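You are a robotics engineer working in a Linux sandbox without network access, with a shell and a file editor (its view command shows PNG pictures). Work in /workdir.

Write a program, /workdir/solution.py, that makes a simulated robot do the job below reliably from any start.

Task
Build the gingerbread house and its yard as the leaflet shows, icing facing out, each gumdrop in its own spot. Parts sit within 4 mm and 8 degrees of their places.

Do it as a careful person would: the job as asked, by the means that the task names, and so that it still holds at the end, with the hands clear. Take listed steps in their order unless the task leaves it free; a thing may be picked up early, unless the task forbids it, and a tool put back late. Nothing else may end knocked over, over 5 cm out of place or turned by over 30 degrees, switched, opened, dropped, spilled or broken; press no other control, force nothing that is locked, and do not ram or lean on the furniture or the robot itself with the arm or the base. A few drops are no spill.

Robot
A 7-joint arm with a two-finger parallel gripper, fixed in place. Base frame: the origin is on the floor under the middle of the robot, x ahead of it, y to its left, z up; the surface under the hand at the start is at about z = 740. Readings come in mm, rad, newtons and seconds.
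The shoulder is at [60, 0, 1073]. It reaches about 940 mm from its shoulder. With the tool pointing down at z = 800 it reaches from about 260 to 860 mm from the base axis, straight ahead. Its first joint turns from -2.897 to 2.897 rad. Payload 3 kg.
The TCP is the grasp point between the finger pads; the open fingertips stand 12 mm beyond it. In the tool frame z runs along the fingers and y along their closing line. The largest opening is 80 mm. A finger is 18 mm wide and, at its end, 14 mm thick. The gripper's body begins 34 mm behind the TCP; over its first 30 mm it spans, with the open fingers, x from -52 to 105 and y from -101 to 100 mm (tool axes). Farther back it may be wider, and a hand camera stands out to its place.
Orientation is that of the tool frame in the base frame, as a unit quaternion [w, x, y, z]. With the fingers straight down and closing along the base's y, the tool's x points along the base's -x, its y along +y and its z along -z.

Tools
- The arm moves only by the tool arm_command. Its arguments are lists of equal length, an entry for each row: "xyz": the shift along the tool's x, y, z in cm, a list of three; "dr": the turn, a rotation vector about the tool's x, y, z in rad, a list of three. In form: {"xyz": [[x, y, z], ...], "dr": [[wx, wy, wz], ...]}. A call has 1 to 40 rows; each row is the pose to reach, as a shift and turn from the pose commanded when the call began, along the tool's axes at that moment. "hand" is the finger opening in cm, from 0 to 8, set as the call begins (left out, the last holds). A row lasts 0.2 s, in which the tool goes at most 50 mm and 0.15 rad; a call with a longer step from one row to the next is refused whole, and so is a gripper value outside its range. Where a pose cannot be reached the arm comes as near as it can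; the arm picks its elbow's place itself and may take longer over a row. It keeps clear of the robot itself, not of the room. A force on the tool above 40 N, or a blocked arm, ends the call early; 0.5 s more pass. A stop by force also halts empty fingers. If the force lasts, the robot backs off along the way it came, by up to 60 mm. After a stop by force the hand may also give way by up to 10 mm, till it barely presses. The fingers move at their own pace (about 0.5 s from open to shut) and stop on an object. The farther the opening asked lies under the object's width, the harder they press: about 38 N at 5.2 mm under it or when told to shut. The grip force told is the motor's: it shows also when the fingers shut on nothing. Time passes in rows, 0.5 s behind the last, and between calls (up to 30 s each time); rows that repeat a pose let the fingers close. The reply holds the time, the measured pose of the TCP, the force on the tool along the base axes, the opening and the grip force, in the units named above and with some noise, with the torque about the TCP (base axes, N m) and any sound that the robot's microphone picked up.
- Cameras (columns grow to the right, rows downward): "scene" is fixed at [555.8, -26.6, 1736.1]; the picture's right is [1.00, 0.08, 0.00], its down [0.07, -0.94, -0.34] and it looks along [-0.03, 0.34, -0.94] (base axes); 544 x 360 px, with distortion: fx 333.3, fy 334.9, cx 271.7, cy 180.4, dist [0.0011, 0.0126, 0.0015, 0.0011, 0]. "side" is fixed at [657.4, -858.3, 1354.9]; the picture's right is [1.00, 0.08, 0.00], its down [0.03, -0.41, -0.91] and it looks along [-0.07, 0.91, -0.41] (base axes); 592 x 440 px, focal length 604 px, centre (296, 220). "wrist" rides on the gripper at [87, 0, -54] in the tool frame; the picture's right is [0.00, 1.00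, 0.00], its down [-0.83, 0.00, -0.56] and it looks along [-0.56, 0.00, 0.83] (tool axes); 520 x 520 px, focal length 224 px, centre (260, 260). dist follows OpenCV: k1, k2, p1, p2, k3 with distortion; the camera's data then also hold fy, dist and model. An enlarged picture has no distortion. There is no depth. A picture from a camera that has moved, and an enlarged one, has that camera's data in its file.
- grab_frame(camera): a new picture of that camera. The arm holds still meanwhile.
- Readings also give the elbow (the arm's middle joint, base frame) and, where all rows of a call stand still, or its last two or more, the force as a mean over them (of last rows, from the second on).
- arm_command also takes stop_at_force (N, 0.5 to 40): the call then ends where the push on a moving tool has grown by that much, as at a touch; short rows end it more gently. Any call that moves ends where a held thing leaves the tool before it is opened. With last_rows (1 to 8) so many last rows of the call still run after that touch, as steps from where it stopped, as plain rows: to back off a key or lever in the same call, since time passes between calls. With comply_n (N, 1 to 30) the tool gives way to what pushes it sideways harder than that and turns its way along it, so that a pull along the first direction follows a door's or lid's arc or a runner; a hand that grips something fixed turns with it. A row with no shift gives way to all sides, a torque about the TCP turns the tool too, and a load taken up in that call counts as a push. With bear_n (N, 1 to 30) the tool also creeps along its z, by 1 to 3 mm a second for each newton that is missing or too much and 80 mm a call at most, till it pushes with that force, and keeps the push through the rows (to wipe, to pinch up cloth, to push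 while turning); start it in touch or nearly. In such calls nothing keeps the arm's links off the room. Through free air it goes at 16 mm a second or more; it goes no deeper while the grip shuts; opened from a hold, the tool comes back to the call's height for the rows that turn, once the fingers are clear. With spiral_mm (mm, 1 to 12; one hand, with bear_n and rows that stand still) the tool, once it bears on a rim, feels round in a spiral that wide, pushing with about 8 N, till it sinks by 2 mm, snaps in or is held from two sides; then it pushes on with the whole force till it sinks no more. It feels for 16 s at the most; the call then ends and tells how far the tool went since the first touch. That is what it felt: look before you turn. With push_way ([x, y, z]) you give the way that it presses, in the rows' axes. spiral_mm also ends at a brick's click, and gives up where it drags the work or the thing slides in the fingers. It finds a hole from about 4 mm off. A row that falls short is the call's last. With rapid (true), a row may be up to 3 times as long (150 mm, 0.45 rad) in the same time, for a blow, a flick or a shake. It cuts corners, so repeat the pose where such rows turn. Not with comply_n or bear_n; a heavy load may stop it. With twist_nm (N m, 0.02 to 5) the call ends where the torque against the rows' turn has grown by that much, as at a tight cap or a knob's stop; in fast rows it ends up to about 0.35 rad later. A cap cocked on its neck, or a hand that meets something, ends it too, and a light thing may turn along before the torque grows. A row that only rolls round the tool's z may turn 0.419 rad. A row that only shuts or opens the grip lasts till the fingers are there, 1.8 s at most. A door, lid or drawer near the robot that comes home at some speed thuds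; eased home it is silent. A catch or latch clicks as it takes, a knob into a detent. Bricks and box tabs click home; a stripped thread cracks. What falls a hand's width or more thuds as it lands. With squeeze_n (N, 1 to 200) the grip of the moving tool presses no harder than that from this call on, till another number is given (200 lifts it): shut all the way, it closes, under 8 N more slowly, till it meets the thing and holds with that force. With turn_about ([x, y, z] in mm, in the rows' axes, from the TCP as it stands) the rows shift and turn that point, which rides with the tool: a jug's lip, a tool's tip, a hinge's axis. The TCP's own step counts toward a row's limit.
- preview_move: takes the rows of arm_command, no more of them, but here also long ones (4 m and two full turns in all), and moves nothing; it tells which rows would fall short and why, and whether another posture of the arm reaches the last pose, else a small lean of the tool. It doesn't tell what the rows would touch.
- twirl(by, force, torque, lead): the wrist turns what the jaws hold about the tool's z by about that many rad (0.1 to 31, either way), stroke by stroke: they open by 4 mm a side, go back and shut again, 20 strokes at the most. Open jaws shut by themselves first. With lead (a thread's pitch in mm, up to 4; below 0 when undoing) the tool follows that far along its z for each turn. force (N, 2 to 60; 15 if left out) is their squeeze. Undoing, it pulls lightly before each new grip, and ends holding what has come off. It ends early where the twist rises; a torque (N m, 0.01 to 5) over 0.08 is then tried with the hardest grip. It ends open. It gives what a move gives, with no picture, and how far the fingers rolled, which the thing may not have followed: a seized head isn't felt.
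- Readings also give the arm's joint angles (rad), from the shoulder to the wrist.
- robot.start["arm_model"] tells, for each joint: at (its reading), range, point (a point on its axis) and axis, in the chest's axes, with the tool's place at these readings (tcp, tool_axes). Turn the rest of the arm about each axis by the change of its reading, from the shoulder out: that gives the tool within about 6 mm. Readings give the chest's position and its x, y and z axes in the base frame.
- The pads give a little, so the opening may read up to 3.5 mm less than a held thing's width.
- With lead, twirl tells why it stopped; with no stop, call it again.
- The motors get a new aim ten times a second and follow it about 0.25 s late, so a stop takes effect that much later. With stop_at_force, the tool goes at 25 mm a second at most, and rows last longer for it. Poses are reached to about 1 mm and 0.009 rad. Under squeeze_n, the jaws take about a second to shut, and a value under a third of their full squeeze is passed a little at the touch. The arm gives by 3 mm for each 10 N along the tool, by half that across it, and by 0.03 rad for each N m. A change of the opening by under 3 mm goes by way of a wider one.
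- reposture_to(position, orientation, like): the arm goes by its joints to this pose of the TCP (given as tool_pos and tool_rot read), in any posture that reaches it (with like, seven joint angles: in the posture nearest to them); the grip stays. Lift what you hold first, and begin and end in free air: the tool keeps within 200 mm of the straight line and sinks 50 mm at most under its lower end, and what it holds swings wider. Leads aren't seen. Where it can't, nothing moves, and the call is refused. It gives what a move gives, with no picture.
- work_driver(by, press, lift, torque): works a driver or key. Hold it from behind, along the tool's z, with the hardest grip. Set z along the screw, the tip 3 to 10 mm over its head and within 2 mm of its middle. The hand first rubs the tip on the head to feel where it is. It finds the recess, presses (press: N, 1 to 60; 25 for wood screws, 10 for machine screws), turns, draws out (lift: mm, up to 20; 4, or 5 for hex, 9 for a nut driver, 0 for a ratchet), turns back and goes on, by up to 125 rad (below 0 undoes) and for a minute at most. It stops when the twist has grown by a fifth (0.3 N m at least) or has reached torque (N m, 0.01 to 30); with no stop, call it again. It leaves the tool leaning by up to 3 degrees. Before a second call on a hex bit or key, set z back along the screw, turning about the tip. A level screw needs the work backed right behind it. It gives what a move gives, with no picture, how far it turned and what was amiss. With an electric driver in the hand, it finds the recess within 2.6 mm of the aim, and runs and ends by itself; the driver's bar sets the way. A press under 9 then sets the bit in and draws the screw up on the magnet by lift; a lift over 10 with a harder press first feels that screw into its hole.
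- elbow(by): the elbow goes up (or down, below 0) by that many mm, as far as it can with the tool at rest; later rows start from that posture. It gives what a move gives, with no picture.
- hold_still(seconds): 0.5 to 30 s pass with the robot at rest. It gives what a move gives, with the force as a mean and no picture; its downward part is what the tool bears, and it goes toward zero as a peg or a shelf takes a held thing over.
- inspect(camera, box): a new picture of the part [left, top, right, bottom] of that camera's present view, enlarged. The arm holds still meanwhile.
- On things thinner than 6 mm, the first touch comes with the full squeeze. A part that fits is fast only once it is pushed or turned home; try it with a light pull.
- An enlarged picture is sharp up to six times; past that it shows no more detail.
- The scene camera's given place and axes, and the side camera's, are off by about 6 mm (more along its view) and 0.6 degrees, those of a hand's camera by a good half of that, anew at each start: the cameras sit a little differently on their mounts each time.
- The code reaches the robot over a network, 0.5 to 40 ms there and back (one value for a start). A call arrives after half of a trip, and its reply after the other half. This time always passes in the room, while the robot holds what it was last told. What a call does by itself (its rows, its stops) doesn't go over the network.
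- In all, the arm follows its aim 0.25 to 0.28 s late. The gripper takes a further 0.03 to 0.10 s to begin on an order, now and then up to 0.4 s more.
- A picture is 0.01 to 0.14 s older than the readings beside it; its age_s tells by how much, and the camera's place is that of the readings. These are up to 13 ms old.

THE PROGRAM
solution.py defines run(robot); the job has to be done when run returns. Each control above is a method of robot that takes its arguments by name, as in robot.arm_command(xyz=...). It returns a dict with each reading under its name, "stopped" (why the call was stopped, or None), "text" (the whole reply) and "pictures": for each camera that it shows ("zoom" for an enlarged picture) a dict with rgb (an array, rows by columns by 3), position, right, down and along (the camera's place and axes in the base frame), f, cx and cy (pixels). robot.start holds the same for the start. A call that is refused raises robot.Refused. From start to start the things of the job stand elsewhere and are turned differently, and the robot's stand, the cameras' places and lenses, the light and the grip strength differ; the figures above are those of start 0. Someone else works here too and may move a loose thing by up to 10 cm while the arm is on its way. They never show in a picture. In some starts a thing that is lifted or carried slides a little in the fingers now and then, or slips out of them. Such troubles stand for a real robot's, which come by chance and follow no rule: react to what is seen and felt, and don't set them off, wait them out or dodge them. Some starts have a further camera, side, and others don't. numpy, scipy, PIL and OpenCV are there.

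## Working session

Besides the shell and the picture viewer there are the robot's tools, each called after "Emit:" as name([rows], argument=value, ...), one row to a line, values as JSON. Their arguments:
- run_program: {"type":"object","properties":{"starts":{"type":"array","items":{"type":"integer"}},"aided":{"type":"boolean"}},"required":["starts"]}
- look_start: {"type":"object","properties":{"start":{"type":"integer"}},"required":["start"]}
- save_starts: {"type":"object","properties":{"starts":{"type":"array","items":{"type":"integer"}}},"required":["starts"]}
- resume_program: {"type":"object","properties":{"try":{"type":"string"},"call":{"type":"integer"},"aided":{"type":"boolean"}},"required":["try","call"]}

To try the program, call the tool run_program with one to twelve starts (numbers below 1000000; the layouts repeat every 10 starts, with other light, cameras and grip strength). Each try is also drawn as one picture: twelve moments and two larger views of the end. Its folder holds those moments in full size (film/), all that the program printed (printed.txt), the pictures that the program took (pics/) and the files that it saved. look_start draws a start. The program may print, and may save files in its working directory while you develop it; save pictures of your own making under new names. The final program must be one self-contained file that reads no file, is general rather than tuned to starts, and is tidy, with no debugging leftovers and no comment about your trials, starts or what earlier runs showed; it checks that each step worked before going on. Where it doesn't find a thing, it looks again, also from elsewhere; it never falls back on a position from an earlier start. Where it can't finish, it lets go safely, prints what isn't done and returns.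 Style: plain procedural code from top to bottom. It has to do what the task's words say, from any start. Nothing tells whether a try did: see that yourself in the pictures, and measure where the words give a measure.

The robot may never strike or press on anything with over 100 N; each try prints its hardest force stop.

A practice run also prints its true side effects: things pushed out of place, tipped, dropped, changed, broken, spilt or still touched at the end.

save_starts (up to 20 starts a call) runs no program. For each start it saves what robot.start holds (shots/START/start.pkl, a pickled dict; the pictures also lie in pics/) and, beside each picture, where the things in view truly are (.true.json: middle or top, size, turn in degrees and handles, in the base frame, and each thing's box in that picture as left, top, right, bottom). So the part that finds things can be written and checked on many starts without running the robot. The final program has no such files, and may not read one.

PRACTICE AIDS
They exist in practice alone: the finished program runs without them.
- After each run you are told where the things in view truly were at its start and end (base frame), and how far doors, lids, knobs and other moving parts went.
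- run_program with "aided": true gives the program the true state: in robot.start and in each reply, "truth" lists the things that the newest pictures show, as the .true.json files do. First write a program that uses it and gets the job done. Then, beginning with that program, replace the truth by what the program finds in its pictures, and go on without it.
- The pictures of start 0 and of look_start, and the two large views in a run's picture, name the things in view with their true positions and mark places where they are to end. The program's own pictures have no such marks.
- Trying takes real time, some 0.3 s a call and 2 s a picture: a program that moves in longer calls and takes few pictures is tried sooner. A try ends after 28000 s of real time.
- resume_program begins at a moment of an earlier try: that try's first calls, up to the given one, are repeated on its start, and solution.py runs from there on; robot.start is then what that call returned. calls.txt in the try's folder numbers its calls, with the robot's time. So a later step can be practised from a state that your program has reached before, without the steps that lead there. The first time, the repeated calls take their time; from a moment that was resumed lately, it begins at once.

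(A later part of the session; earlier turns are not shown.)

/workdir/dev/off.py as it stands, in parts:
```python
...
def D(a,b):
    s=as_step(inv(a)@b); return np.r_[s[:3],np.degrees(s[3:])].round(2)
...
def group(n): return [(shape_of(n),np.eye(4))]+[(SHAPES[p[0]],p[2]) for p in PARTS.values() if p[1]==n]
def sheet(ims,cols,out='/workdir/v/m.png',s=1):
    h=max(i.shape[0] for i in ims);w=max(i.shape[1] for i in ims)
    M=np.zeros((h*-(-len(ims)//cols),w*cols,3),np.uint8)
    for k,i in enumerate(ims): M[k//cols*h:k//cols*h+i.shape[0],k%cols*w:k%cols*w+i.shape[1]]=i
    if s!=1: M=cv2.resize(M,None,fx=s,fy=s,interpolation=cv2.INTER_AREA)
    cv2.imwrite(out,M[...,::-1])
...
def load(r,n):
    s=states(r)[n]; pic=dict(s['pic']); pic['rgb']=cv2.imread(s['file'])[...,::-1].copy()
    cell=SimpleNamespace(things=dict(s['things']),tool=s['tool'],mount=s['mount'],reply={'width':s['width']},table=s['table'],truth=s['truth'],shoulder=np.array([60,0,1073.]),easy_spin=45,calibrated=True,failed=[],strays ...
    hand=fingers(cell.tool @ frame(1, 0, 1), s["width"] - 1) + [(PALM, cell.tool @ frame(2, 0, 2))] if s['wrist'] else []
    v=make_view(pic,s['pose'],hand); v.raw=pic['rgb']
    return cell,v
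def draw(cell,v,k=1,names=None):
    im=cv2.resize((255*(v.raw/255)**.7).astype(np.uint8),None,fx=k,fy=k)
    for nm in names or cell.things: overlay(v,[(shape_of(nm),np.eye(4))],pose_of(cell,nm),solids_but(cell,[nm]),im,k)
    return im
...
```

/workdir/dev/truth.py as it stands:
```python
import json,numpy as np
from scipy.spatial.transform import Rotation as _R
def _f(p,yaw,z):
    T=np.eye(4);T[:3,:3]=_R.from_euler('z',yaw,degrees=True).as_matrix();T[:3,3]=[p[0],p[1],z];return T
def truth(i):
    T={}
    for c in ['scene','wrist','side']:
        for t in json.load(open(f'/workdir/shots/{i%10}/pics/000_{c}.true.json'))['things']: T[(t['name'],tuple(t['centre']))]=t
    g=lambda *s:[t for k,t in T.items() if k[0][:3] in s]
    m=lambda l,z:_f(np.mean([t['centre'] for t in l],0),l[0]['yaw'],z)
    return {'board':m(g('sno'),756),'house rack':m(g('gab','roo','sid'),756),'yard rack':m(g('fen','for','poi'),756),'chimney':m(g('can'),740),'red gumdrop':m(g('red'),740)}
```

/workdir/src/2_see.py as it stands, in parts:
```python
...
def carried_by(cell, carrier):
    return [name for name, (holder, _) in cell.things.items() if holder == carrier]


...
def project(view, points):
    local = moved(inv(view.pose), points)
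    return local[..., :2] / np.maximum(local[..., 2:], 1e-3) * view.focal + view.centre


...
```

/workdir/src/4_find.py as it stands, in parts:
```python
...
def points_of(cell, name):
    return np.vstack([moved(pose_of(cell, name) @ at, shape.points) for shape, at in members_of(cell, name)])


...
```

```bash
cd /workdir && python3 lg.py 23.34 34 180 | cut -c1-220 | head -220
```

```text
34 fit chimney 1 [1.75 1.75 10.34] share 0.87 
34 fit chimney 1 [3.55 -7.8 -7.87] share 0.17 
34 fit chimney 1 [3.68 -8.96 -19.96] share 0.53 
34 <confirm True
34 >pick back gable
35 <choose back gable cost 0.2 grip [0. 0. 80. 0. 0. 180.] board 180.0 True
36 . 28 [349.4 471.3 901.0] F [0.4 0.0 -0.5] w 20.5 {h2.1}
37 fit house rack 7 [-0.8 -0.62 0.02] share 0.72 
38 . 3 [350.1 471.8 878.3] F [0.4 1.1 -0.9] w 20.5
39 . 12 [349.4 473.8 834.3] F [-0.7 0.8 0.2] w 20.5 {s5}
40 <settle True [0.13 -0.06 -0.49 0.05 0.11 0.03] n=1
41 . 3 [349.9 472.3 836.5] F [-0.2 -0.4 -0.7] w 6.8 {h0.0} 
42 . 10 [350.1 472.6 896.9] F [-0.6 -1.0 -1.2] w 6.8 T[0.5 -0.5 0.5] 0
42 >place back gable 
43 INHAND [-0.63 0. 0.36 0. 3.26 -0. ] best share 0.91 fits 7
44 . 21 [419.2 259.1 880.4] F [0.5 0.1 0.3] w 6.7 T[-0.4 0.3 0.4] 3
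45 INHAND [0.03 -0.01 0. ] best share 0.89 fits 3
46 fit board 1 [-0.31 0.03 0.01] share 0.97 
47 . 7 [417.8 259.9 859.5] F [0.2 0.4 -0.3] w 6.7 {s5} T[-0.3 -0.4 0.3] 3
48 INHAND [-0.02 0. 0.02 0. -0.01 0. ] best share 0.9 fits 3
49 fit board 1 [0.27 -0.27 0.07] share 0.91 
50 . 4 [419.6 260.5 850.7] F [0.1 -0.6 -0.5] w 6.7 {s5} T[-0.7 -0.3 1.1] 3
52 <settle True [-0.15 -0.07 -0.15 -0.1 0.15 -0.23] n=2
53 . 5 [419.2 259.4 844.3] F [-0.9 0.5 2.2] w 6.7 {s5} STOP 5 T[-1.1 -0. 0.5] 3 
54 . 5 [419.2 259.3 844.3] F [-0.3 -0.9 0.5] w 6.7 {s9} STOP 4 T[-1.2 -0.1 0.5] 3 
55 INHAND [0.02 0. -0.01 0. -0.01 0. ] best share 0.91 fits 3
56 fit board 1 [-0.27 0.35 0.01] share 0.97 
57 . 4 [419.5 259.1 852.5] F [0.7 -0.6 -0.7] w 6.7 T[-0.4 0.1 0.3] 3
58 . 2 [418.5 259.7 851.2] F [-0.2 -0.4 -0.2] w 6.7 {s5} T[-0.7 -0.1 0.6] 3
60 <settle True [-0.06 0.2 0.14 -0.1 0.14 -0.23] n=2
61 . 5 [418.2 259.4 844.1] F [0.3 -0.5 0.5] w 6.7 {s5} STOP 4 T[-1.1 -0.1 0.7] 3 
62 . 5 [418.3 259.3 844.1] F [-1.5 -0.9 0.7] w 6.7 {s9} STOP 4 T[-1.2 -0.1 0.7] 3 
63 INHAND [0. 0. -0.02 -0. -0.01 0. ] best share 0.9 fits 3
64 fit board 1 [-0.13 -0.04 0.02] share 0.95 
65 . 4 [418.6 260.4 852.6] F [0.6 0.4 -0.8] w 6.7 T[-0.9 -0.4 0.2] 3
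66 . 2 [418.8 258.6 850.9] F [-0.3 0.1 0.0] w 6.7 {s5} T[-0.7 -0.4 0.9] 3
67 <settle True [-0.28 -0.19 -0.06 -0.14 -0.03 -0.2 ] n=1
68 . 5 [419.3 258.8 844.2] F [-0.6 0.6 0.2] w 6.7 {s5} STOP 5 T[-0.6 0.1 0.6] 3 
69 . 5 [419.3 258.7 844.2] F [-0.5 -0.3 1.8] w 6.7 {s9} STOP 5 T[-0.8 0. 0.6] 3 
70 INHAND [0.01 0. -0.01 0. -0.01 0. ] best share 0.91 fits 3
71 fit board 1 [-0.02 -0.16 -0.02] share 0.96 
72 . 4 [419.7 259.5 851.4] F [0.5 0.3 0.3] w 6.7 T[-0.8 -0.4 0.4] 3
73 . 2 [417.6 258.7 851.2] F [0.1 0.3 -1.8] w 6.7 {s5} T[-0.7 -0.2 0.6] 3
76 <settle True [-0.17 -0.41 -0.27 -0.1 0.12 -0.23] n=3
77 . 5 [418.3 259.6 844.4] F [-0.7 0.1 0.4] w 6.7 {s5} STOP 5 T[-0.8 0. 0.4] 3 
78 . 5 [418.2 259.6 844.4] F [0.4 -0.7 0.6] w 6.7 {s9} STOP 4 T[-1. 0.1 0.4] 3 
79 INHAND [-0.01 0. -0.02 -0. -0.01 0. ] best share 0.91 fits 3
80 fit board 1 [0.19 0.11 0.02] share 0.95 
81 . 4 [418.7 260.4 852.4] F [0.1 0.3 -0.2] w 6.7 T[-0. 0. 0.3] 3
81 <seat False
82 . 6 [418.3 259.1 882.0] F [0.0 0.5 -0.3] w 6.7 T[-0.5 0.2 0.7] 3
83 <choose back gable cost 2.0 grip [0.7 0. 80.8 0. 3.1 180. ] board 180.0 True
84 . 12 [417.8 260.8 882.1] F [-0.3 -0.3 -1.4] w 6.7 T[-0.5 -0.3 0.6] 3
85 INHAND [0.02 0. 0.02 0. -0.01 0. ] best share 0.89 fits 3
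86 fit board 1 [-0.17 -0.02 -0.02] share 0.92 
87 . 7 [418.1 258.6 858.0] F [0.6 -0.3 -0.9] w 6.7 {s5} T[-1. 0.2 0.8] 3
88 INHAND [-0. 0. -0.02 0. -0.01 0. ] best share 0.9 fits 3
89 fit board 1 [0.03 -0.03 -0.01] share 0.96 
90 . 3 [419.2 259.8 850.6] F [0.5 -0.9 -0.9] w 6.7 {s5} T[-0.5 -0.1 0.1] 4
94 <settle True [0.15 -0.53 -0.71 -0.1 0.1 0.02] n=4
95 . 5 [418.9 259.1 844.4] F [-0.5 0.9 2.2] w 6.7 {s5} STOP 4 T[-0.2 -0.3 0.3] 3 
96 . 5 [419.4 258.9 844.4] F [0.0 -0.4 0.1] w 6.7 {s9} STOP 4 T[-0.6 0.1 0.3] 3 
97 INHAND [0.02 0. -0. 0. -0.01 0. ] best share 0.9 fits 3
98 fit board 1 [0.49 -0.13 0.05] share 0.96 
99 . 3 [419.0 259.2 851.7] F [-0.9 -0.3 -0.6] w 6.7 T[-0.9 -0.8 1. ] 3
100 . 2 [418.6 258.7 851.5] F [-0.1 0.7 -0.2] w 6.7 {s5} T[-0.7 -0.2 0.2] 3
101 <settle True [-0.58 -0.07 0.03 -0.1 0.09 -0.04] n=1
102 . 5 [418.0 258.2 844.3] F [-0.6 1.2 0.0] w 6.7 {s5} STOP 4 T[-0.1 -0.3 0.4] 3 
103 . 5 [418.0 258.0 843.9] F [0.5 0.1 0.7] w 6.7 {s9} STOP 4 T[-0.3 -0.4 0.8] 3 
104 INHAND [-0. 0. -0. -0. -0.01 0. ] best share 0.91 fits 3
105 fit board 1 [-0.1 0.26 0.03] share 0.96 
106 . 4 [418.4 257.8 852.4] F [-0.2 0.3 0.0] w 6.7 T[-0.7 0. 0.3] 3
107 . 2 [419.0 261.5 852.5] F [-0.3 0.1 -1.2] w 6.7 {s5} T[-1.1 0.2 0.2] 3
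115 <settle True [0.31 -0.73 -0.32 -0.09 0.08 -0.01] n=8
116 . 5 [419.8 260.9 844.4] F [-0.2 0.0 -0.3] w 6.7 {s5} STOP 4 T[-0.4 -0.3 0.3] 3 
117 . 5 [420.0 260.8 844.3] F [-2.1 -0.5 1.1] w 6.7 {s9} STOP 4 T[-0.9 0.2 0.4] 3 
118 INHAND [0.01 0. -0.02 0. -0.01 0. ] best share 0.91 fits 3
119 fit board 1 [-0.32 -0.12 -0.04] share 0.96 
120 . 4 [419.7 260.2 851.2] F [0.3 0.8 -0.2] w 6.7 T[-0.2 -0.2 0.5] 3
121 . 2 [420.5 258.5 851.1] F [0.7 0.9 -0.1] w 6.7 {s5} T[-0.9 -0.4 0.6] 3
124 <settle True [-0.27 0.58 0.8 0.22 -0. -0.06] n=3
125 . 4 [419.1 259.2 844.3] F [-0.3 0.4 0.3] w 6.7 {s5} STOP 4 T[-0.4 0.3 0.4] 3 
126 . 5 [419.1 259.2 844.3] F [-1.2 -0.4 1.8] w 6.7 {s9} STOP 5 T[-0.5 0.3 0.4] 3 
127 INHAND [0.01 0. -0.02 0. -0.01 0. ] best share 0.92 fits 3
128 fit board 1 [0.08 -0.04 -0.02] share 0.97 
129 . 4 [419.4 259.1 852.4] F [0.4 0.3 -0.7] w 6.7 T[-0.4 0. 0.3] 3
130 . 2 [416.9 260.3 851.0] F [-0.1 0.0 -0.3] w 6.7 {s5} T[-0.5 0.5 0.7] 3
133 <settle True [0.19 -0.03 0.25 0.22 -0.01 -0.08] n=3
134 . 5 [417.0 260.0 844.3] F [-0.4 -0.3 1.2] w 6.8 {s5} STOP 5 T[-0.7 0.2 0.4] 3 
135 . 5 [417.1 260.0 844.3] F [0.0 -1.0 1.2] w 6.7 {s9} STOP 4 T[-0.7 0.1 0.4] 3 
136 INHAND [0.02 0. -0.02 -0. -0.01 0. ] best share 0.92 fits 3
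137 fit board 1 [-0.08 0.55 -0.07] share 0.94 
138 . 4 [417.5 260.2 851.7] F [-0.6 0.1 -0.1] w 6.7 T[-0.3 -0.1 1. ] 3
138 <seat False
139 . 7 [418.2 259.7 882.3] F [-0.4 0.4 -0.7] w 6.7 T[-0.9 -0.1 0.4] 3
140 <choose back gable cost 4.0 grip [0.7 0. 80.7 0. 3.1 180. ] board 180.0 True
141 . 12 [417.2 259.8 881.2] F [0.6 -0.3 0.0] w 6.7 T[-0.9 -0. 0.5] 3
142 INHAND [-0.01 0. 0.01 -0. -0.01 0. ] best share 0.91 fits 3
143 fit board 1 [0.38 -1.05 0.06] share 0.88 
144 . 7 [420.0 260.0 859.0] F [0.3 0.2 -0.6] w 6.7 {s5} T[-0.5 0.3 0.7] 3
145 INHAND [0.01 0. 0.03 0. -0.01 0. ] best share 0.9 fits 3
146 fit board 1 [-0.29 0.56 -0.06] share 0.97 
147 . 3 [419.0 259.1 851.1] F [-0.4 0.0 0.1] w 6.7 {s5} T[-0.3 -0.2 0.6] 3
151 <settle True [0.05 -0.29 0.17 -0.37 0.28 0.21] n=4
152 . 5 [419.1 259.0 844.4] F [-0.6 0.5 -0.1] w 6.7 {s5} STOP 4 T[-0.3 -0.4 0.3] 3 
153 . 5 [419.8 259.7 844.5] F [-0.1 0.0 1.0] w 6.7 {s9} STOP 4 T[-0.7 -0.2 0.2] 3 
154 INHAND [0.02 0. -0.03 0. -0.01 -0. ] best share 0.9 fits 3
155 fit board 1 [-0.06 -0.02 0.01] share 0.97 
156 . 3 [419.2 259.0 852.2] F [-0.3 1.2 -1.2] w 6.7 T[-0.3 -0.4 0.5] 3
157 . 2 [418.6 260.4 851.2] F [0.2 -0.3 -1.0] w 6.7 {s5} T[-0.8 -0.5 0.5] 3
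162 <settle True [0.67 -0.17 -0.69 0.07 -0.26 -0.31] n=5
163 . 5 [417.8 258.9 844.0] F [-0.5 -0.4 0.9] w 6.7 {s5} STOP 5 T[-0.7 0.5 0.7] 3 
164 . 5 [417.8 258.8 844.0] F [0.3 -0.6 1.3] w 6.7 {s9} STOP 4 T[-0.8 0.4 0.7] 3 
165 INHAND [-0.01 0. -0.01 -0. -0.01 0. ] best share 0.9 fits 3
166 fit board 1 [0.1 0.17 0.09] share 0.96 
167 . 4 [417.7 258.8 851.9] F [0.3 0.0 -1.8] w 6.7 T[-0.9 0.5 0.8] 3
168 . 2 [417.1 257.6 851.5] F [-0.4 -0.6 0.4] w 6.7 {s5} T[-0.8 0.1 0.2] 3
169 <settle True [0.46 0.28 0.11 0.07 -0.27 -0.22] n=1
170 . 5 [416.8 257.2 840.9] F [-0.1 -0.5 0.2] w 6.7 {s5} T[-0.1 -0.3 0.8] 3
171 . 7 [417.1 256.9 838.8] F [-0.5 0.4 1.6] w 6.7 {s7} STOP 4 T[-0.7 0.2 0.9] 3 
172 . 5 [417.7 256.5 838.7] F [0.2 0.0 2.0] w 6.7 {s7} STOP 3 T[-0.8 -0.5 1. ] 3 
173 . 5 [417.7 256.4 838.6] F [-0.1 0.3 0.7] w 6.7 {s7} STOP 4 T[-1. -0.5 0.1] 3 
174 INHAND [0.03 0. -0.05 -0. 0. -0. ] best share 0.89 fits 3
175 fit board 1 [-0.17 -0.33 -0.14] share 0.96 
176 . 3 [417.7 256.4 838.6] F [0.6 -0.6 -0.7] w 15.6 {h1.5} T[-3.3 -0.6 -1.9] 0 
177 . 6 [417.1 256.7 888.0] F [0.3 -0.4 -0.1] w 15.6
178 fit board 2 [0.06 0.02 0.01] share 0.84 
178 fit gable 1 [0.27 1.87 0.34 0.8 -0.01 -0.85] share 0.94 
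178 >pick front gable
179 <choose front gable cost 0.5 grip [0. 0. 80. 180. -10. 180.] board 0.0 True
180 . 26 [314.7 441.5 897.8] F [0.6 -0.4 -0.1] w 21.4 {h2.1}
```

```bash
cd /workdir && cat dev/debug.py; cat lg.py
```

```text
# ======== debug layer
import pickle, time, sys, traceback, warnings
warnings.simplefilter("ignore")
np.set_printoptions(suppress=True, precision=2, linewidth=200)
_L = []; _S = []; _C = {"n": 0, "depth": 0}
def _p(*a): _L.append(f"{_C['n']:4d} " + "  " * _C["depth"] + " ".join(str(x) for x in a))
def _D(a, b):
    s = as_step(inv(a) @ b); return np.r_[s[:3], np.degrees(s[3:])].round(2)
def _P(T): return np.r_[T[:3, 3], Rotation.from_matrix(T[:3, :3]).as_euler("ZYX", degrees=True)].round(1)
_TN={'gable':'gable','wall':'side','door':'door','roof':'roof','chimney':'candy','forked tree':'forked','pointed tree':'pointed','stick':'pepper','fence':'fence'}
def _held(r):
    c = _C.get("cell")
    h = c and carried_by(c, "hand")
    if not h or "truth" not in r: return ""
    c2 = SimpleNamespace(things=c.things); note(c2, r); T = pose_of(c2, h[0]); sh = shape_of(h[0]); mid = (sh.points.min(0) + sh.points.max(0)) / 2
    L = [t for t in r["truth"] if t["name"].startswith(_TN.get(PARTS[h[0]][0], h[0]))]
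    if not L: return ""
    t = min(L, key=lambda t: norm(t["centre"] - moved(T, mid)))
    return f"T{(moved(inv(T), t['centre']) - mid).round(1)} {t['tilt']}"
class _Robot:
    def __init__(s, r): s.r = r; s.start = r.start; s.Refused = r.Refused
    def __getattr__(s, k):
        f = getattr(s.r, k)
        def g(**kw):
            _C["n"] += 1
            r = f(**kw); _C["last"] = r
            if "truth" in r: _C["truth"] = r["truth"]
            if k == "preview_move" and "would fall short" in r: _p("SHORT", r["would fall short"][-170:])
            if "tool_pos" in r:
                _p(".", k if k != "arm_command" else len(kw["xyz"]), r["tool_pos"], "F", r["ft_force"], "w", r["width"],
                   {a: b for a, b in kw.items() if a not in ("xyz", "dr")} or "", ("STOP " + r["stopped"][:110]) if r["stopped"] else "",
                   _held(r), *[f"[{a}: {str(b)[:150]}]" for a, b in r.items() if a not in _KEYS])
            return r
        return g
_KEYS = {"stopped", "text", "time_s", "tool_pos", "tool_rot", "ft_force", "ft_torque", "width", "grip_force", "joint angles", "elbow",
         "chest position", "chest axes", "pictures", "truth", "joints allow a turn about the tool's z of"}
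def _short(x):
    if isinstance(x, np.ndarray) and x.shape == (4, 4): return _P(x)
    if isinstance(x, (float, np.floating)): return round(float(x), 2)
    if isinstance(x, (str, int, bool, np.bool_)) or x is None: return x
    if isinstance(x, tuple): return "(" + " ".join(str(_short(y)) for y in x) + ")"
    if hasattr(x, "grip"): return f"{x.name} cost {x.cost:.1f} grip {_P(x.grip)} {x.carrier} {_P(x.at)[3]} {x.final}"
    return "_"
def _wrap(name):
    if name not in globals(): return
    f = globals()[name]
    def g(cell, *a, **k):
        _C["cell"] = cell
        _p(">" + name, *[_short(x) for x in a if name != "seat"]); _C["depth"] += 1
        if name == "measure_held": before = cell.things[a[0]][1]; _C["quiet"] = 1
        try: r = f(cell, *a, **k)
        finally: _C["depth"] -= 1; nq = _C.get("quiet"); _C["quiet"] = 0
        if name == "measure_held": _p("INHAND", _D(np.eye(4), cell.things[a[0]][1] @ inv(before)), "best share", round(float(_C.get("best", 0)), 2), "fits", nq); _C["best"] = 0
        _p("<" + name, _short(r), *([cell.reply["joint angles"]] if name == "travel" else []),
           *([_D(a[0], cell.tool)] if name in ("settle", "travel") else []), *([_P(cell.mount), cell.table] if name == "calibrate" else []))
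        return r
    globals()[name] = g
for _n in "seek confirm calibrate travel settle choose make_room pick place measure_held seat seek_again verify recover stand_up set_down final_check let_go find_stray locate look_over".split(): _wrap(_n)
_fit = fit
def fit(views, members, pose, others, span, *a, **k):
    r = _fit(views, members, pose, others, span, *a, **k)
    nm = [a for a, b in SHAPES.items() if b is members[0][0]]
    if _C.get("quiet"): _C["quiet"] += 1
    if _C.get("quiet") and nm != ["board"]: _C["best"] = max(_C.get("best", 0), r[1])
    if _C.get("quiet", 0) < 3 or nm == ["board"]: _p("fit", nm[0] if nm else "?", len(members), _D(pose, r[0]), "share", round(float(r[1]), 2), "->", _P(r[0]))
    return r
_mv = make_view
def make_view(picture, pose, hand=()):
    cell = _C["cell"]
    _S.append(dict(n=_C["n"], pic={k: v for k, v in picture.items() if k != "rgb"}, pose=pose, wrist=bool(hand), tool=cell.tool, mount=cell.mount,
                   width=cell.reply["width"], done=list(cell.done), strays=set(cell.strays), things=dict(cell.things), truth=_C.get("truth"), table=cell.table))
    _p("PIC", "wrist" if hand else "scene", "f", picture["f"])
    return _mv(picture, pose, hand)
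_run = run
def run(robot):
    t = time.time(), time.process_time()
    try: _run(_Robot(robot))
    except Exception: print(traceback.format_exc()[-350:])
    finally:
        open("log.txt", "w").write("\n".join(_L) + "\n"); pickle.dump(_S, open("states.pkl", "wb"))
        print("real", round(time.time() - t[0]), "cpu", round(time.process_time() - t[1]))
# lg.py run from to [all]  : compact log
import sys,glob,re
r,_,q=sys.argv[1].partition('.');a,b=map(int,sys.argv[2:4]); full=len(sys.argv)>4
L=open(glob.glob(f'/workdir/runs/{int(r):03d}_'+(f'start{q}' if q else '*'))[0]+'/log.txt').read().split('\n')
ins=0;cnt=0
for prevl,l in zip([''] + L, L):
    l=re.sub(r' +',' ',l).strip()
    if not l or not l.split()[0].isdigit() or not a<=int(l.split()[0])<=b: continue
    if '>settle' in l: ins=1;cnt=0;continue
    if '<settle' in l: ins=0;l+=f' n={cnt}'
    if ins and not full and 'STOP' not in l: cnt+=1;continue
    if re.search(r'>travel|PIC|>choose|measure_held|>seat|>verify|<verify True|<seat True|<place|<pick|<seek',l): continue
    l=re.sub(r"stopped in row (\d+): the force on the tool changed.*?on the ro\w*",r'\1',l);l=re.sub(r'\[stopped in row[^]]*\]','',l)
    l=re.sub(r'\[mean force[^]]*\]\]','',l).replace("{'stop_at_force': ",'{s').replace('stopped in row','').replace(': the force on the tool changed by as much as was asked; the commanded pose now lies on the row','')
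    l=re.sub(r"\[ ?\d+'s line[^]]*\]",'',l)
    l=l.replace(', ',' ').replace('[ ','[').replace(' 0. 0. 0.','').replace("'hand': ",'h')
    if '>place' in l: l=l[:l.index('cost')]
    if re.search(r'fit (?!board|house|yard)',l) and 'PIC' not in l and len(sys.argv)==4 and prevl and '>measure_held' in prevl: continue
    if '<travel True' in l and not full: continue
    if ' fit ' in l and not full: l=l[:l.index('->')]
    print(l[:210])
```

```bash
cd /workdir && cat show.py; python3 lg.py 23.34 42 46 all | cut -c1-200; python3 show.py 23.34 2 1.3 43r 45
```

```text
# show.py run cols scale n...   (n with r suffix: raw)
exec(open('/workdir/dev/off.py').read())
import os
if os.path.exists('/workdir/v/m.png'): os.remove('/workdir/v/m.png')
r=sys.argv[1];k=float(sys.argv[3]);ims=[]
for a in sys.argv[4:]:
    if ':' in a: r,a=a.split(':')
    c,v=load(r,int(a.rstrip('r')))
    if a[-1]=='r': c.things={}
    im=draw(c,v,k); cv2.putText(im,f'{r}:{a}',(3,14),0,.5,(255,0,255),1); ims.append(im)
sheet(ims,int(sys.argv[2]))
42 . 10 [350.1 472.6 896.9] F [-0.6 -1.0 -1.2] w 6.8 T[0.5 -0.5 0.5] 0
42 >place back gable 
43 fit gable 1 [0.38 -0.18 -0.27 0.09 0.06 0.32] share 0.8 -> [350.5 472.4 897.2 -47.4 -0.2 -179.9]
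43 INHAND [-0.63 0. 0.36 0. 3.26 -0. ] best share 0.91 fits 7
44 . 21 [419.2 259.1 880.4] F [0.5 0.1 0.3] w 6.7 T[-0.4 0.3 0.4] 3
44 <travel True [0.206 0.042 0.412 2.623 0.021 0.431 -0.475] [0.42 -0.77 1.4 -0.14 0.01 -0.22]
45 fit gable 1 [0.03 -0.15 0. 0.1 -0.01 0.19] share 0.89 -> [419.3 259. 880.4 -118.8 3.2 180. ]
45 INHAND [0.03 -0.01 0. ] best share 0.89 fits 3
46 fit board 1 [-0.31 0.03 0.01] share 0.97 -> [503.4 247.9 756. 61.2 0. 0. ]
```

View /workdir/v/m.png

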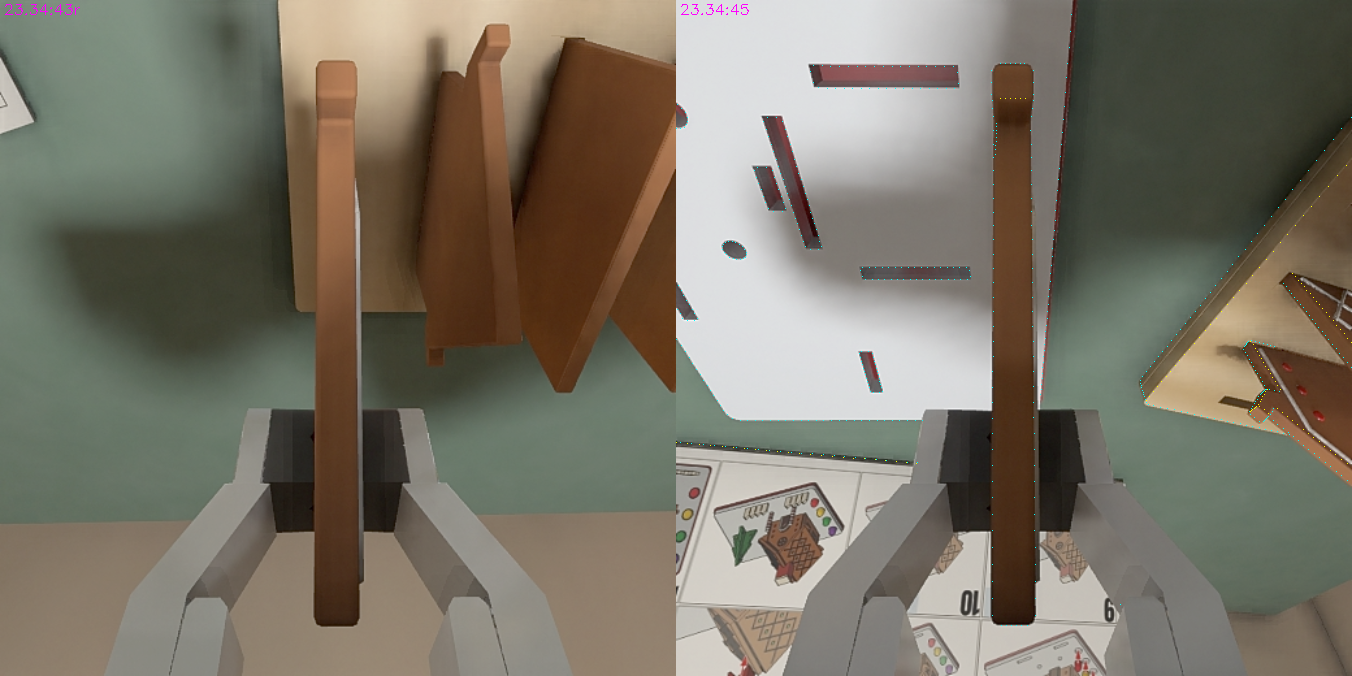

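```bash
cd /workdir && cat slides.py; ls dev; cat dev/off.py; python3 - <<'E'
import glob,re
for f in sorted(glob.glob('runs/02[0-3]_*/log.txt')):
    L=open(f).read().split('\n');nm=None
    for i,l in enumerate(L):
        if '>pick' in l: nm=l.split('>pick')[1]
        if 'INHAND' in l:
            v=[float(x) for x in re.search(r'\[(.*?)\]',l).group(1).split()]
            if max(abs(x) for x in v)>1.3:
                fl=[x for x in L[i-4:i] if ' fit ' in x]
                T=[re.search(r'T\[.*?\] \d+',x).group(0) for x in L[max(0,i-12):i] if re.search(r'T\[.*?\] \d+',x)]
                print(f[5:16],l.split()[0],nm,v[0],v[2],v[4],'first',re.search(r'share (\S+)',fl[0]).group(1) if fl else None,l[l.index('best'):],T[-1:] )
E
```

```text
import sys,glob,re,numpy as np
for d in sorted(glob.glob(f'/workdir/runs/{int(sys.argv[1]):03d}_*')):
    prev=None;pl=''
    for l in open(d+'/log.txt'):
        if '>pick' in l: nm=l.split('>pick')[1].strip(); prev=np.zeros(3); k=0
        m=re.search(r' T\[([^]]*)\] (\d+)',l)
        if m and len(sys.argv)>2:
            t=np.array(m[1].split(),float)
            if np.linalg.norm(t-prev)>2.2 and k<4: k+=1;print(d.split('start')[1],nm,l.split()[0],'z',re.search(r'([\d.]+)\] F',l)[1],'T',t,'tilt',m[2],'prev',prev)
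            prev=t
        if 'INHAND' in l:
            v=np.array(re.search(r'\[([^]]*)\]',l)[1].split(),float)
            if np.linalg.norm(v)>2 and k<4: k+=1;print('   ',d.split('start')[1],nm,l.split()[0],v[::2].round(1),l.split('share')[1].strip())
an1.py
ba.py
base0.py
debug.py
dr.py
drops_18.2.pkl
drops_18.6.pkl
fc.py
fg.py
ih.py
ih2.py
ih3.py
ih4.py
kin.py
lay.py
mc.py
near.py
off.py
plan.py
prof.py
rect.py
st.py
st0.py
st1.py
st2.py
tab.py
tr.py
truth.py
x1.py
x2.py
x3.py
x4.py
x5.py
x6.py
import glob,pickle,time,sys
for f in sorted(glob.glob('/workdir/src/*.py')): exec(open(f).read())
exec(open('/workdir/dev/truth.py').read())
np.set_printoptions(suppress=True,precision=2,linewidth=170)
def D(a,b):
    s=as_step(inv(a)@b); return np.r_[s[:3],np.degrees(s[3:])].round(2)
def overlay(view,members,pose,others=(),im=None,k=1):
    if im is None: im=cv2.resize((255*(view.rgb/255)**.7).astype(np.uint8),None,fx=k,fy=k)
    eye=view.pose[:3,3]
    for s,at in members:
        p,w,wt=(lathed_edges if s.turned else slab_edges)(s,moved(inv(pose@at),eye))
        P=moved(pose@at,p);h=hidden(P,eye,view.hand+list(others)+[(s,pose@a) for s,a in members])
        for u,x in zip(project(view,P[~h]),wt[~h]):
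            u=np.round((u+.5)*k-.5).astype(int)
            if 0<=u[0]<im.shape[1] and 0<=u[1]<im.shape[0]: im[u[1],u[0]]=(0,255,255) if x==1 else (255,255,0)
    return im
def group(n): return [(shape_of(n),np.eye(4))]+[(SHAPES[p[0]],p[2]) for p in PARTS.values() if p[1]==n]
def sheet(ims,cols,out='/workdir/v/m.png',s=1):
    h=max(i.shape[0] for i in ims);w=max(i.shape[1] for i in ims)
    M=np.zeros((h*-(-len(ims)//cols),w*cols,3),np.uint8)
    for k,i in enumerate(ims): M[k//cols*h:k//cols*h+i.shape[0],k%cols*w:k%cols*w+i.shape[1]]=i
    if s!=1: M=cv2.resize(M,None,fx=s,fy=s,interpolation=cv2.INTER_AREA)
    cv2.imwrite(out,M[...,::-1])
def rundir(r):
    a,_,b=str(r).partition('.'); return glob.glob(f'/workdir/runs/{int(a):03d}_'+(f'start{b}' if b else '*'))[0]
import functools
@functools.cache
def states(r):
    S=pickle.load(open(rundir(r)+'/states.pkl','rb')); F=sorted(glob.glob(rundir(r)+'/pics/*_zoom.png'),key=lambda f:int(f.split('/')[-1].split('_')[0]))
    for s,f in zip(S,F[-len(S):]): s['file']=f
    return {s['n']:s for s in S}
def load(r,n):
    s=states(r)[n]; pic=dict(s['pic']); pic['rgb']=cv2.imread(s['file'])[...,::-1].copy()
    cell=SimpleNamespace(things=dict(s['things']),tool=s['tool'],mount=s['mount'],reply={'width':s['width']},table=s['table'],truth=s['truth'],shoulder=np.array([60,0,1073.]),easy_spin=45,calibrated=True,failed=[],strays=set(),drawn=[],done=s.get('done',[k for k,v in s['things'].items() if v[0]=='board']))
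    hand=fingers(cell.tool @ frame(1, 0, 1), s["width"] - 1) + [(PALM, cell.tool @ frame(2, 0, 2))] if s['wrist'] else []
    v=make_view(pic,s['pose'],hand); v.raw=pic['rgb']
    return cell,v
def draw(cell,v,k=1,names=None):
    im=cv2.resize((255*(v.raw/255)**.7).astype(np.uint8),None,fx=k,fy=k)
    for nm in names or cell.things: overlay(v,[(shape_of(nm),np.eye(4))],pose_of(cell,nm),solids_but(cell,[nm]),im,k)
    return im
TN={'gable':'gable','wall':'side','door':'door','roof':'roof','chimney':'candy','forked tree':'forked','pointed tree':'pointed','stick':'pepper','fence':'fence','gumdrop':'red','board':'snow'}
def vs_truth(c,nm):
    sh=shape_of(nm);T=pose_of(c,nm);mid=(sh.points.min(0)+sh.points.max(0))/2;k=PARTS[nm][0] if nm in PARTS else nm
    L=[t for t in c.truth or [] if t['name'].startswith(TN.get(k,'zz'))]
    if not L: return None
    t=min(L,key=lambda t:norm(t['centre']-moved(T,mid))); return (moved(inv(T),t['centre'])-mid).round(1),t['yaw'],t['tilt']
020_start20 103  front gable -0.99 2.87 0.03 first 0.45 best share 0.78 fits 86 ['T[-0.6 -0.4 -2.4] 0']
020_start20 155  left wall 1.27 0.0 -5.14 first 0.83 best share 0.96 fits 3 ['T[ 0.4 -2.5 -0.1] 96']
020_start20 260  right wall -1.5 -0.87 -0.06 first 0.43 best share 0.79 fits 88 ['T[ 0.1  0.5 -0.2] 90']
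020_start20 262  right wall 1.3 0.11 -3.24 first 0.53 best share 0.77 fits 110 ['T[ 0.4  2.5 -1.6] 85']
020_start20 265  right wall 1.76 6.34 -31.89 first 0.17 best share 0.88 fits 137 ['T[-0.5 14.4 -3.5] 60']
020_start20 2508  right stick 0.72 1.01 -2.13 first 0.7 best share 0.98 fits 3 ['T[0.5 0.7 0.4] 2']
020_start20 2540  left fence -2.66 5.49 -0.85 first 0.16 best share 0.64 fits 137 ['T[ 0.6 -0.1 -3.8] 3']
020_start20 2641  right fence 0.52 -0.92 -2.76 first 0.59 best share 0.75 fits 131 ['T[-0.2  0.1  0.6] 0']
020_start21 65  back gable 2.19 -0.95 -2.84 first 0.76 best share 0.93 fits 3 ['T[ 0.8 -0.1 -0.4] 0']
020_start21 216  door 1.49 -1.44 -0.93 first 0.81 best share 0.92 fits 3 ['T[-0.4  0.1  0.6] 1']
020_start21 221  door -0.79 2.7 -0.12 first 0.31 best share 0.88 fits 13 ['T[ 0.3  0.6 -4. ] 1']
020_start21 296  door -2.25 3.7 -0.45 first 0.33 best share 0.85 fits 48 ['T[-0.5 -0.2 -5.3] 0']
020_start21 688  left fence 0.17 -0.41 -1.39 first 0.69 best share 0.78 fits 73 ['T[ 0.1 -0.  -0.1] 0']
020_start21 728  right fence 0.11 3.45 -0.43 first 0.19 best share 0.79 fits 101 ['T[-0.  -0.6 -4. ] 10']
020_start24 599  pointed tree -1.63 0.71 1.3 first 0.63 best share 0.92 fits 3 ['T[-0.2 -0.3 -0.4] 0']
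020_start24 643  left stick -0.02 0.55 -1.72 first 0.83 best share 0.92 fits 3 ['T[-0.6 -0.3 -0.4] 90']
020_start24 716  left fence 0.93 -0.96 -2.83 first 0.59 best share 0.78 fits 101 ['T[ 0.1 -0.1 -0.6] 0']
020_start24 748  right fence 0.96 -0.69 -2.38 first 0.61 best share 0.77 fits 101 ['T[ 0.4 -1.1  0.3] 0']
020_start25 303  purple gumdrop 0.42 1.74 -1.77 first 0.25 best share 0.91 fits 3 []
020_start25 438  right roof 1.53 -0.13 -0.15 first 0.69 best share 0.87 fits 9 ['T[ 1.6 -0.4 -0. ] 0']
020_start25 543  pointed tree 0.01 -0.54 0.1 first 0.78 best share 0.81 fits 30 ['T[ 1.  -0.6 -0.5] 90']
020_start25 601  right stick -0.69 0.56 -2.4 first 0.68 best share 0.95 fits 3 ['T[ 0.5 -0.4 -0.8] 0']
020_start25 692  right fence 0.04 -0.56 -2.32 first 0.62 best share 0.79 fits 95 ['T[-0.1  0.4 -0.2] 0']
022_start30 158  door -0.14 1.53 0.04 first 0.56 best share 0.89 fits 3 ['T[ 0.5  1.  -2.1] 1']
022_start30 303  right roof 1.7 -0.08 -0.21 first 0.77 best share 0.96 fits 3 ['T[ 1.4 -0.7 -0.3] 1']
022_start30 422  right stick -0.22 0.47 3.07 first 0.7 best share 0.84 fits 36 ['T[ 0.3 -0.  -0.5] 0']
022_start30 459  left fence 0.23 -0.69 -2.84 first 0.58 best share 0.79 fits 101 ['T[-0.2  0.1 -0.3] 0']
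022_start30 481  right fence 0.74 -0.68 -2.58 first 0.6 best share 0.77 fits 101 ['T[-0.3  0.5 -0.3] 0']
022_start31 231  yellow gumdrop 0.84 -1.39 -0.13 first 0.89 best share 0.96 fits 3 []
022_start31 311  right roof 1.24 -2.13 -0.34 first 0.83 best share 0.91 fits 3 ['T[-0.2  0.1  0.2] 0']
022_start31 458  left fence 0.83 -0.73 -1.51 first 0.72 best share 0.8 fits 65 ['T[-0.  -1.1  0. ] 0']
022_start32 473  left fence -0.19 -0.8 -1.99 first 0.63 best share 0.79 fits 91 ['T[-0.4  0.   0.1] 1']
022_start32 495  right fence 0.84 -0.15 -2.03 first 0.72 best share 0.82 fits 56 ['T[ 0.5 -0.7 -0.4] 0']
022_start33 69  front gable 2.17 -1.47 -3.25 first 0.79 best share 0.89 fits 21 ['T[0.2 0.2 0.2] 0']
022_start35 122  right wall 0.1 11.77 -0.36 first 0.24 best share 0.9 fits 56 ['T[  0.8   0.5 -10.9] 1']
022_start36 165  door 1.59 -1.25 -1.5 first 0.72 best share 0.87 fits 21 ['T[0.  0.6 0.4] 0']
022_start36 458  left fence 0.84 -0.72 -2.52 first 0.64 best share 0.8 fits 81 ['T[ 0.4 -0.5 -0.6] 0']
022_start36 480  right fence 0.46 -0.57 -2.44 first 0.63 best share 0.8 fits 67 ['T[-0.  -0.5  0.2] 0']
022_start37 331  right roof 0.4 2.25 -0.68 first 0.85 best share 0.95 fits 3 ['T[-0.  -0.5 -3.6] 30']
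022_start37 475  left fence 0.26 -0.32 -2.16 first 0.64 best share 0.82 fits 56 ['T[-0.4 -0.2  0.5] 0']
022_start37 496  right fence 0.11 -0.56 -2.21 first 0.62 best share 0.82 fits 56 ['T[ 0.  -0.6  0.3] 0']
022_start37 537  right fence 0.39 -1.05 -3.0 first 0.6 best share 0.77 fits 125 ['T[-0.3  0.2  0.8] 12']
022_start39 185  door 1.69 -1.43 -1.93 first 0.64 best share 0.78 fits 106 ['T[0.1 0.2 1.4] 1']
022_start43 223  door 1.8 -1.3 -1.68 first 0.67 best share 0.9 fits 9 ['T[-0.1  1.   0.5] 1']
022_start43 283  green gumdrop 0.82 0.61 -1.49 first 0.45 best share 0.96 fits 3 []
022_start43 357  left roof 1.41 -0.32 -0.2 first 0.71 best share 0.81 fits 56 ['T[ 1.5 -0.1  0.7] 0']
022_start43 447  pointed tree 2.06 13.89 1.18 first 0.3 best share 0.91 fits 56 ['T[ -0.4   0.7 -13.8] 1']
022_start48 155  door 1.42 -0.83 -1.09 first 0.77 best share 0.85 fits 29 ['T[-0.5  0.7  0.2] 1']
022_start48 453  left fence -0.02 -0.14 -2.26 first 0.7 best share 0.84 fits 30 ['T[ 0.3 -0.1 -0.4] 0']
022_start48 476  right fence 0.19 -0.08 -2.23 first 0.7 best share 0.84 fits 34 ['T[ 0.1  0.  -0.8] 0']
023_start33 309  right roof 1.68 8.94 -0.11 first 0.41 best share 0.94 fits 21 ['T[ 1.5 -0.3 -9. ] 0']
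023_start33 332  chimney -1.68 1.08 10.02 first 0.65 best share 0.91 fits 32 ['T[-0.2 -0.   0.2] 1']
023_start33 335  chimney 1.58 -0.58 -11.37 first 0.55 best share 0.95 fits 21 ['T[ 0.4 -0.   0.6] 10']
023_start33 484  right fence 0.4 -0.48 -2.25 first 0.61 best share 0.79 fits 81 ['T[0.2 0.3 0.1] 1']
023_start34 43  back gable -0.63 0.36 3.26 first 0.8 best share 0.91 fits 7 ['T[ 0.5 -0.5  0.5] 0']
023_start34 273  door 1.03 -1.5 -1.35 first 0.35 best share 0.91 fits 3 ['T[ 0.3 -0.1  0.7] 0']
023_start34 492  pointed tree -1.55 0.27 1.55 first 0.73 best share 0.9 fits 7 ['T[-0.3  0.3 -0.2] 0']
023_start34 567  left fence 0.97 -2.06 -2.31 first 0.39 best share 0.76 fits 131 ['T[ 0.1 -1.1  1.1] 1']
023_start34 592  right fence 0.69 -1.22 -2.42 first 0.6 best share 0.78 fits 101 ['T[-0.  -0.1  0.2] 0']
023_start35 123  right wall -0.2 12.0 -0.17 first 0.22 best share 0.83 fits 133 ['T[ -0.6   0.9 -11.8] 2']
023_start35 156  door 2.02 -1.03 -1.29 first 0.78 best share 0.87 fits 21 ['T[0.4 0.9 0.3] 0']
023_start35 190  purple gumdrop -0.84 1.96 0.18 first 0.33 best share 0.9 fits 4 []
023_start35 374  pointed tree -1.36 0.82 1.17 first 0.8 best share 0.89 fits 7 ['T[0.1 0.3 0.3] 0']
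023_start35 456  left fence 0.33 -0.51 -2.65 first 0.56 best share 0.77 fits 109 ['T[-0.2 -0.3 -0.4] 0']
023_start35 487  right fence 0.81 -0.77 -2.52 first 0.6 best share 0.78 fits 101 ['T[-0.   0.1  0.2] 1']
023_start35 489  right fence -0.02 4.8 0.11 first 0.21 best share 0.78 fits 131 ['T[-0.5 -0.6 -5.6] 2']
023_start35 530  left fence -0.41 0.59 -1.55 first 0.66 best share 0.77 fits 91 ['T[ 0.1 -0.1 -0.9] 10']
023_start35 532  left fence 0.26 3.56 -1.86 first 0.18 best share 0.72 fits 137 ['T[-0.1 -0.3 -3.9] 0']
023_start38 142  door 1.16 -1.31 -1.2 first 0.77 best share 0.89 fits 7 ['T[-0.1  0.3  0.1] 0']
023_start38 393  left stick -0.26 0.7 -1.57 first 0.85 best share 0.94 fits 3 ['T[-0.6  0.2 -1. ] 0']
023_start38 435  left fence -0.08 -0.61 -2.44 first 0.68 best share 0.83 fits 56 ['T[ 0.3  0.2 -0.2] 0']
023_start38 462  right fence 0.12 -0.37 -1.65 first 0.73 best share 0.85 fits 21 ['T[ 0.3  0.2 -0.6] 0']
023_start39 92  left wall -0.11 15.92 0.65 first 0.29 best share 0.89 fits 97 ['T[ -0.7   0.1 -15.8] 0']
023_start39 95  left wall 1.01 2.58 -0.74 first 0.51 best share 0.86 fits 29 ['T[-0.3  0.1 -3.5] 1']
023_start39 186  purple gumdrop 2.4 2.11 -3.77 first 0.12 best share 0.98 fits 3 []
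023_start39 315  left roof 0.63 10.51 -0.68 first 0.34 best share 0.79 fits 110 ['T[-0.2 -0.2 -9.7] 0']
023_start39 393  pointed tree -2.06 1.92 0.35 first 0.8 best share 0.93 fits 3 ['T[-0.6 -0.2 -1. ] 0']
023_start39 470  left fence -0.22 -0.54 -1.47 first 0.68 best share 0.79 fits 73 ['T[0.5 0.4 0.9] 0']
023_start39 496  right fence 0.55 -0.39 -1.33 first 0.72 best share 0.8 fits 56 ['T[-0.1 -0.3  0.7] 0']
023_start43 151  door 0.9 -1.41 -1.63 first 0.68 best share 0.88 fits 12 ['T[-0.2  0.1  1.2] 0']
023_start43 264  red gumdrop 2.36 -2.41 -5.93 first 0.16 best share 0.95 fits 7 ['T[ 0.7 -0.2  1.9] 3']
023_start43 296  red gumdrop 0.36 1.51 -0.52 first 0.09 best share 0.96 fits 3 ['T[ 0.8 -0.6 -1.1] 0']
023_start43 504  left fence 0.16 -0.47 -1.97 first 0.74 best share 0.82 fits 48 ['T[-0.2 -0.3  0.8] 0']
023_start43 528  right fence 0.15 -0.57 -2.67 first 0.6 best share 0.83 fits 56 ['T[0.1 0.1 0.7] 0']
023_start43 530  right fence -0.0 3.89 0.24 first 0.19 best share 0.78 fits 125 ['T[-0.5 -0.6 -4.2] 2']
```

```bash
cd /workdir && cat > dev/ov.py <<'E'
exec(open('/workdir/dev/off.py').read())
ims=[]
for a in sys.argv[1:]:
    r,n=a.split(':'); c,v=load(r,int(n)); nm=carried_by(c,'hand')[0]
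    k=2
    im=draw(c,v,k,[nm]); P=project(v,points_of(c,nm))*k
    lo=np.maximum(P.min(0)-40,0).astype(int);hi=(P.max(0)+40).astype(int)
    ims.append(im[lo[1]:hi[1],lo[0]:hi[0]].copy()); print(a,nm,D(np.eye(4),inv(c.things[nm][1])))
sheet(ims,len(ims))
E
python3 dev/ov.py 23.35:456 23.33:484 23.35:156 23.38:142 23.35:374
```

```text
23.35:456 left fence [   0.      0.81   16.13  127.21 -127.21    0.16]
23.33:484 right fence [  -0.     -0.46   17.63 -127.23  127.23    0.12]
23.35:156 door [   0.     -6.4    19.43 -116.37 -116.37  -20.58]
23.38:142 door [  -0.     -7.41   19.86 -116.38 -116.38  -20.56]
23.35:374 pointed tree [ -0.33   0.    77.37   0.   169.5    0.  ]
```

View /workdir/v/m.png

```text
read_image /workdir/v/m.png failed: ret.returncode=1, ret.stderr=b'convert: the picture is 4285x864 pixels; each side may be at most 4096\n'
```

```bash
cd /workdir && sed -i 's/sheet(ims,len(ims))/sheet(ims,min(2,len(ims)))/' dev/ov.py && python3 dev/ov.py 23.35:456 23.33:484 23.35:156 23.38:142
```

```text
23.35:456 left fence [   0.      0.81   16.13  127.21 -127.21    0.16]
23.33:484 right fence [  -0.     -0.46   17.63 -127.23  127.23    0.12]
23.35:156 door [   0.     -6.4    19.43 -116.37 -116.37  -20.58]
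23.38:142 door [  -0.     -7.41   19.86 -116.38 -116.38  -20.56]
```

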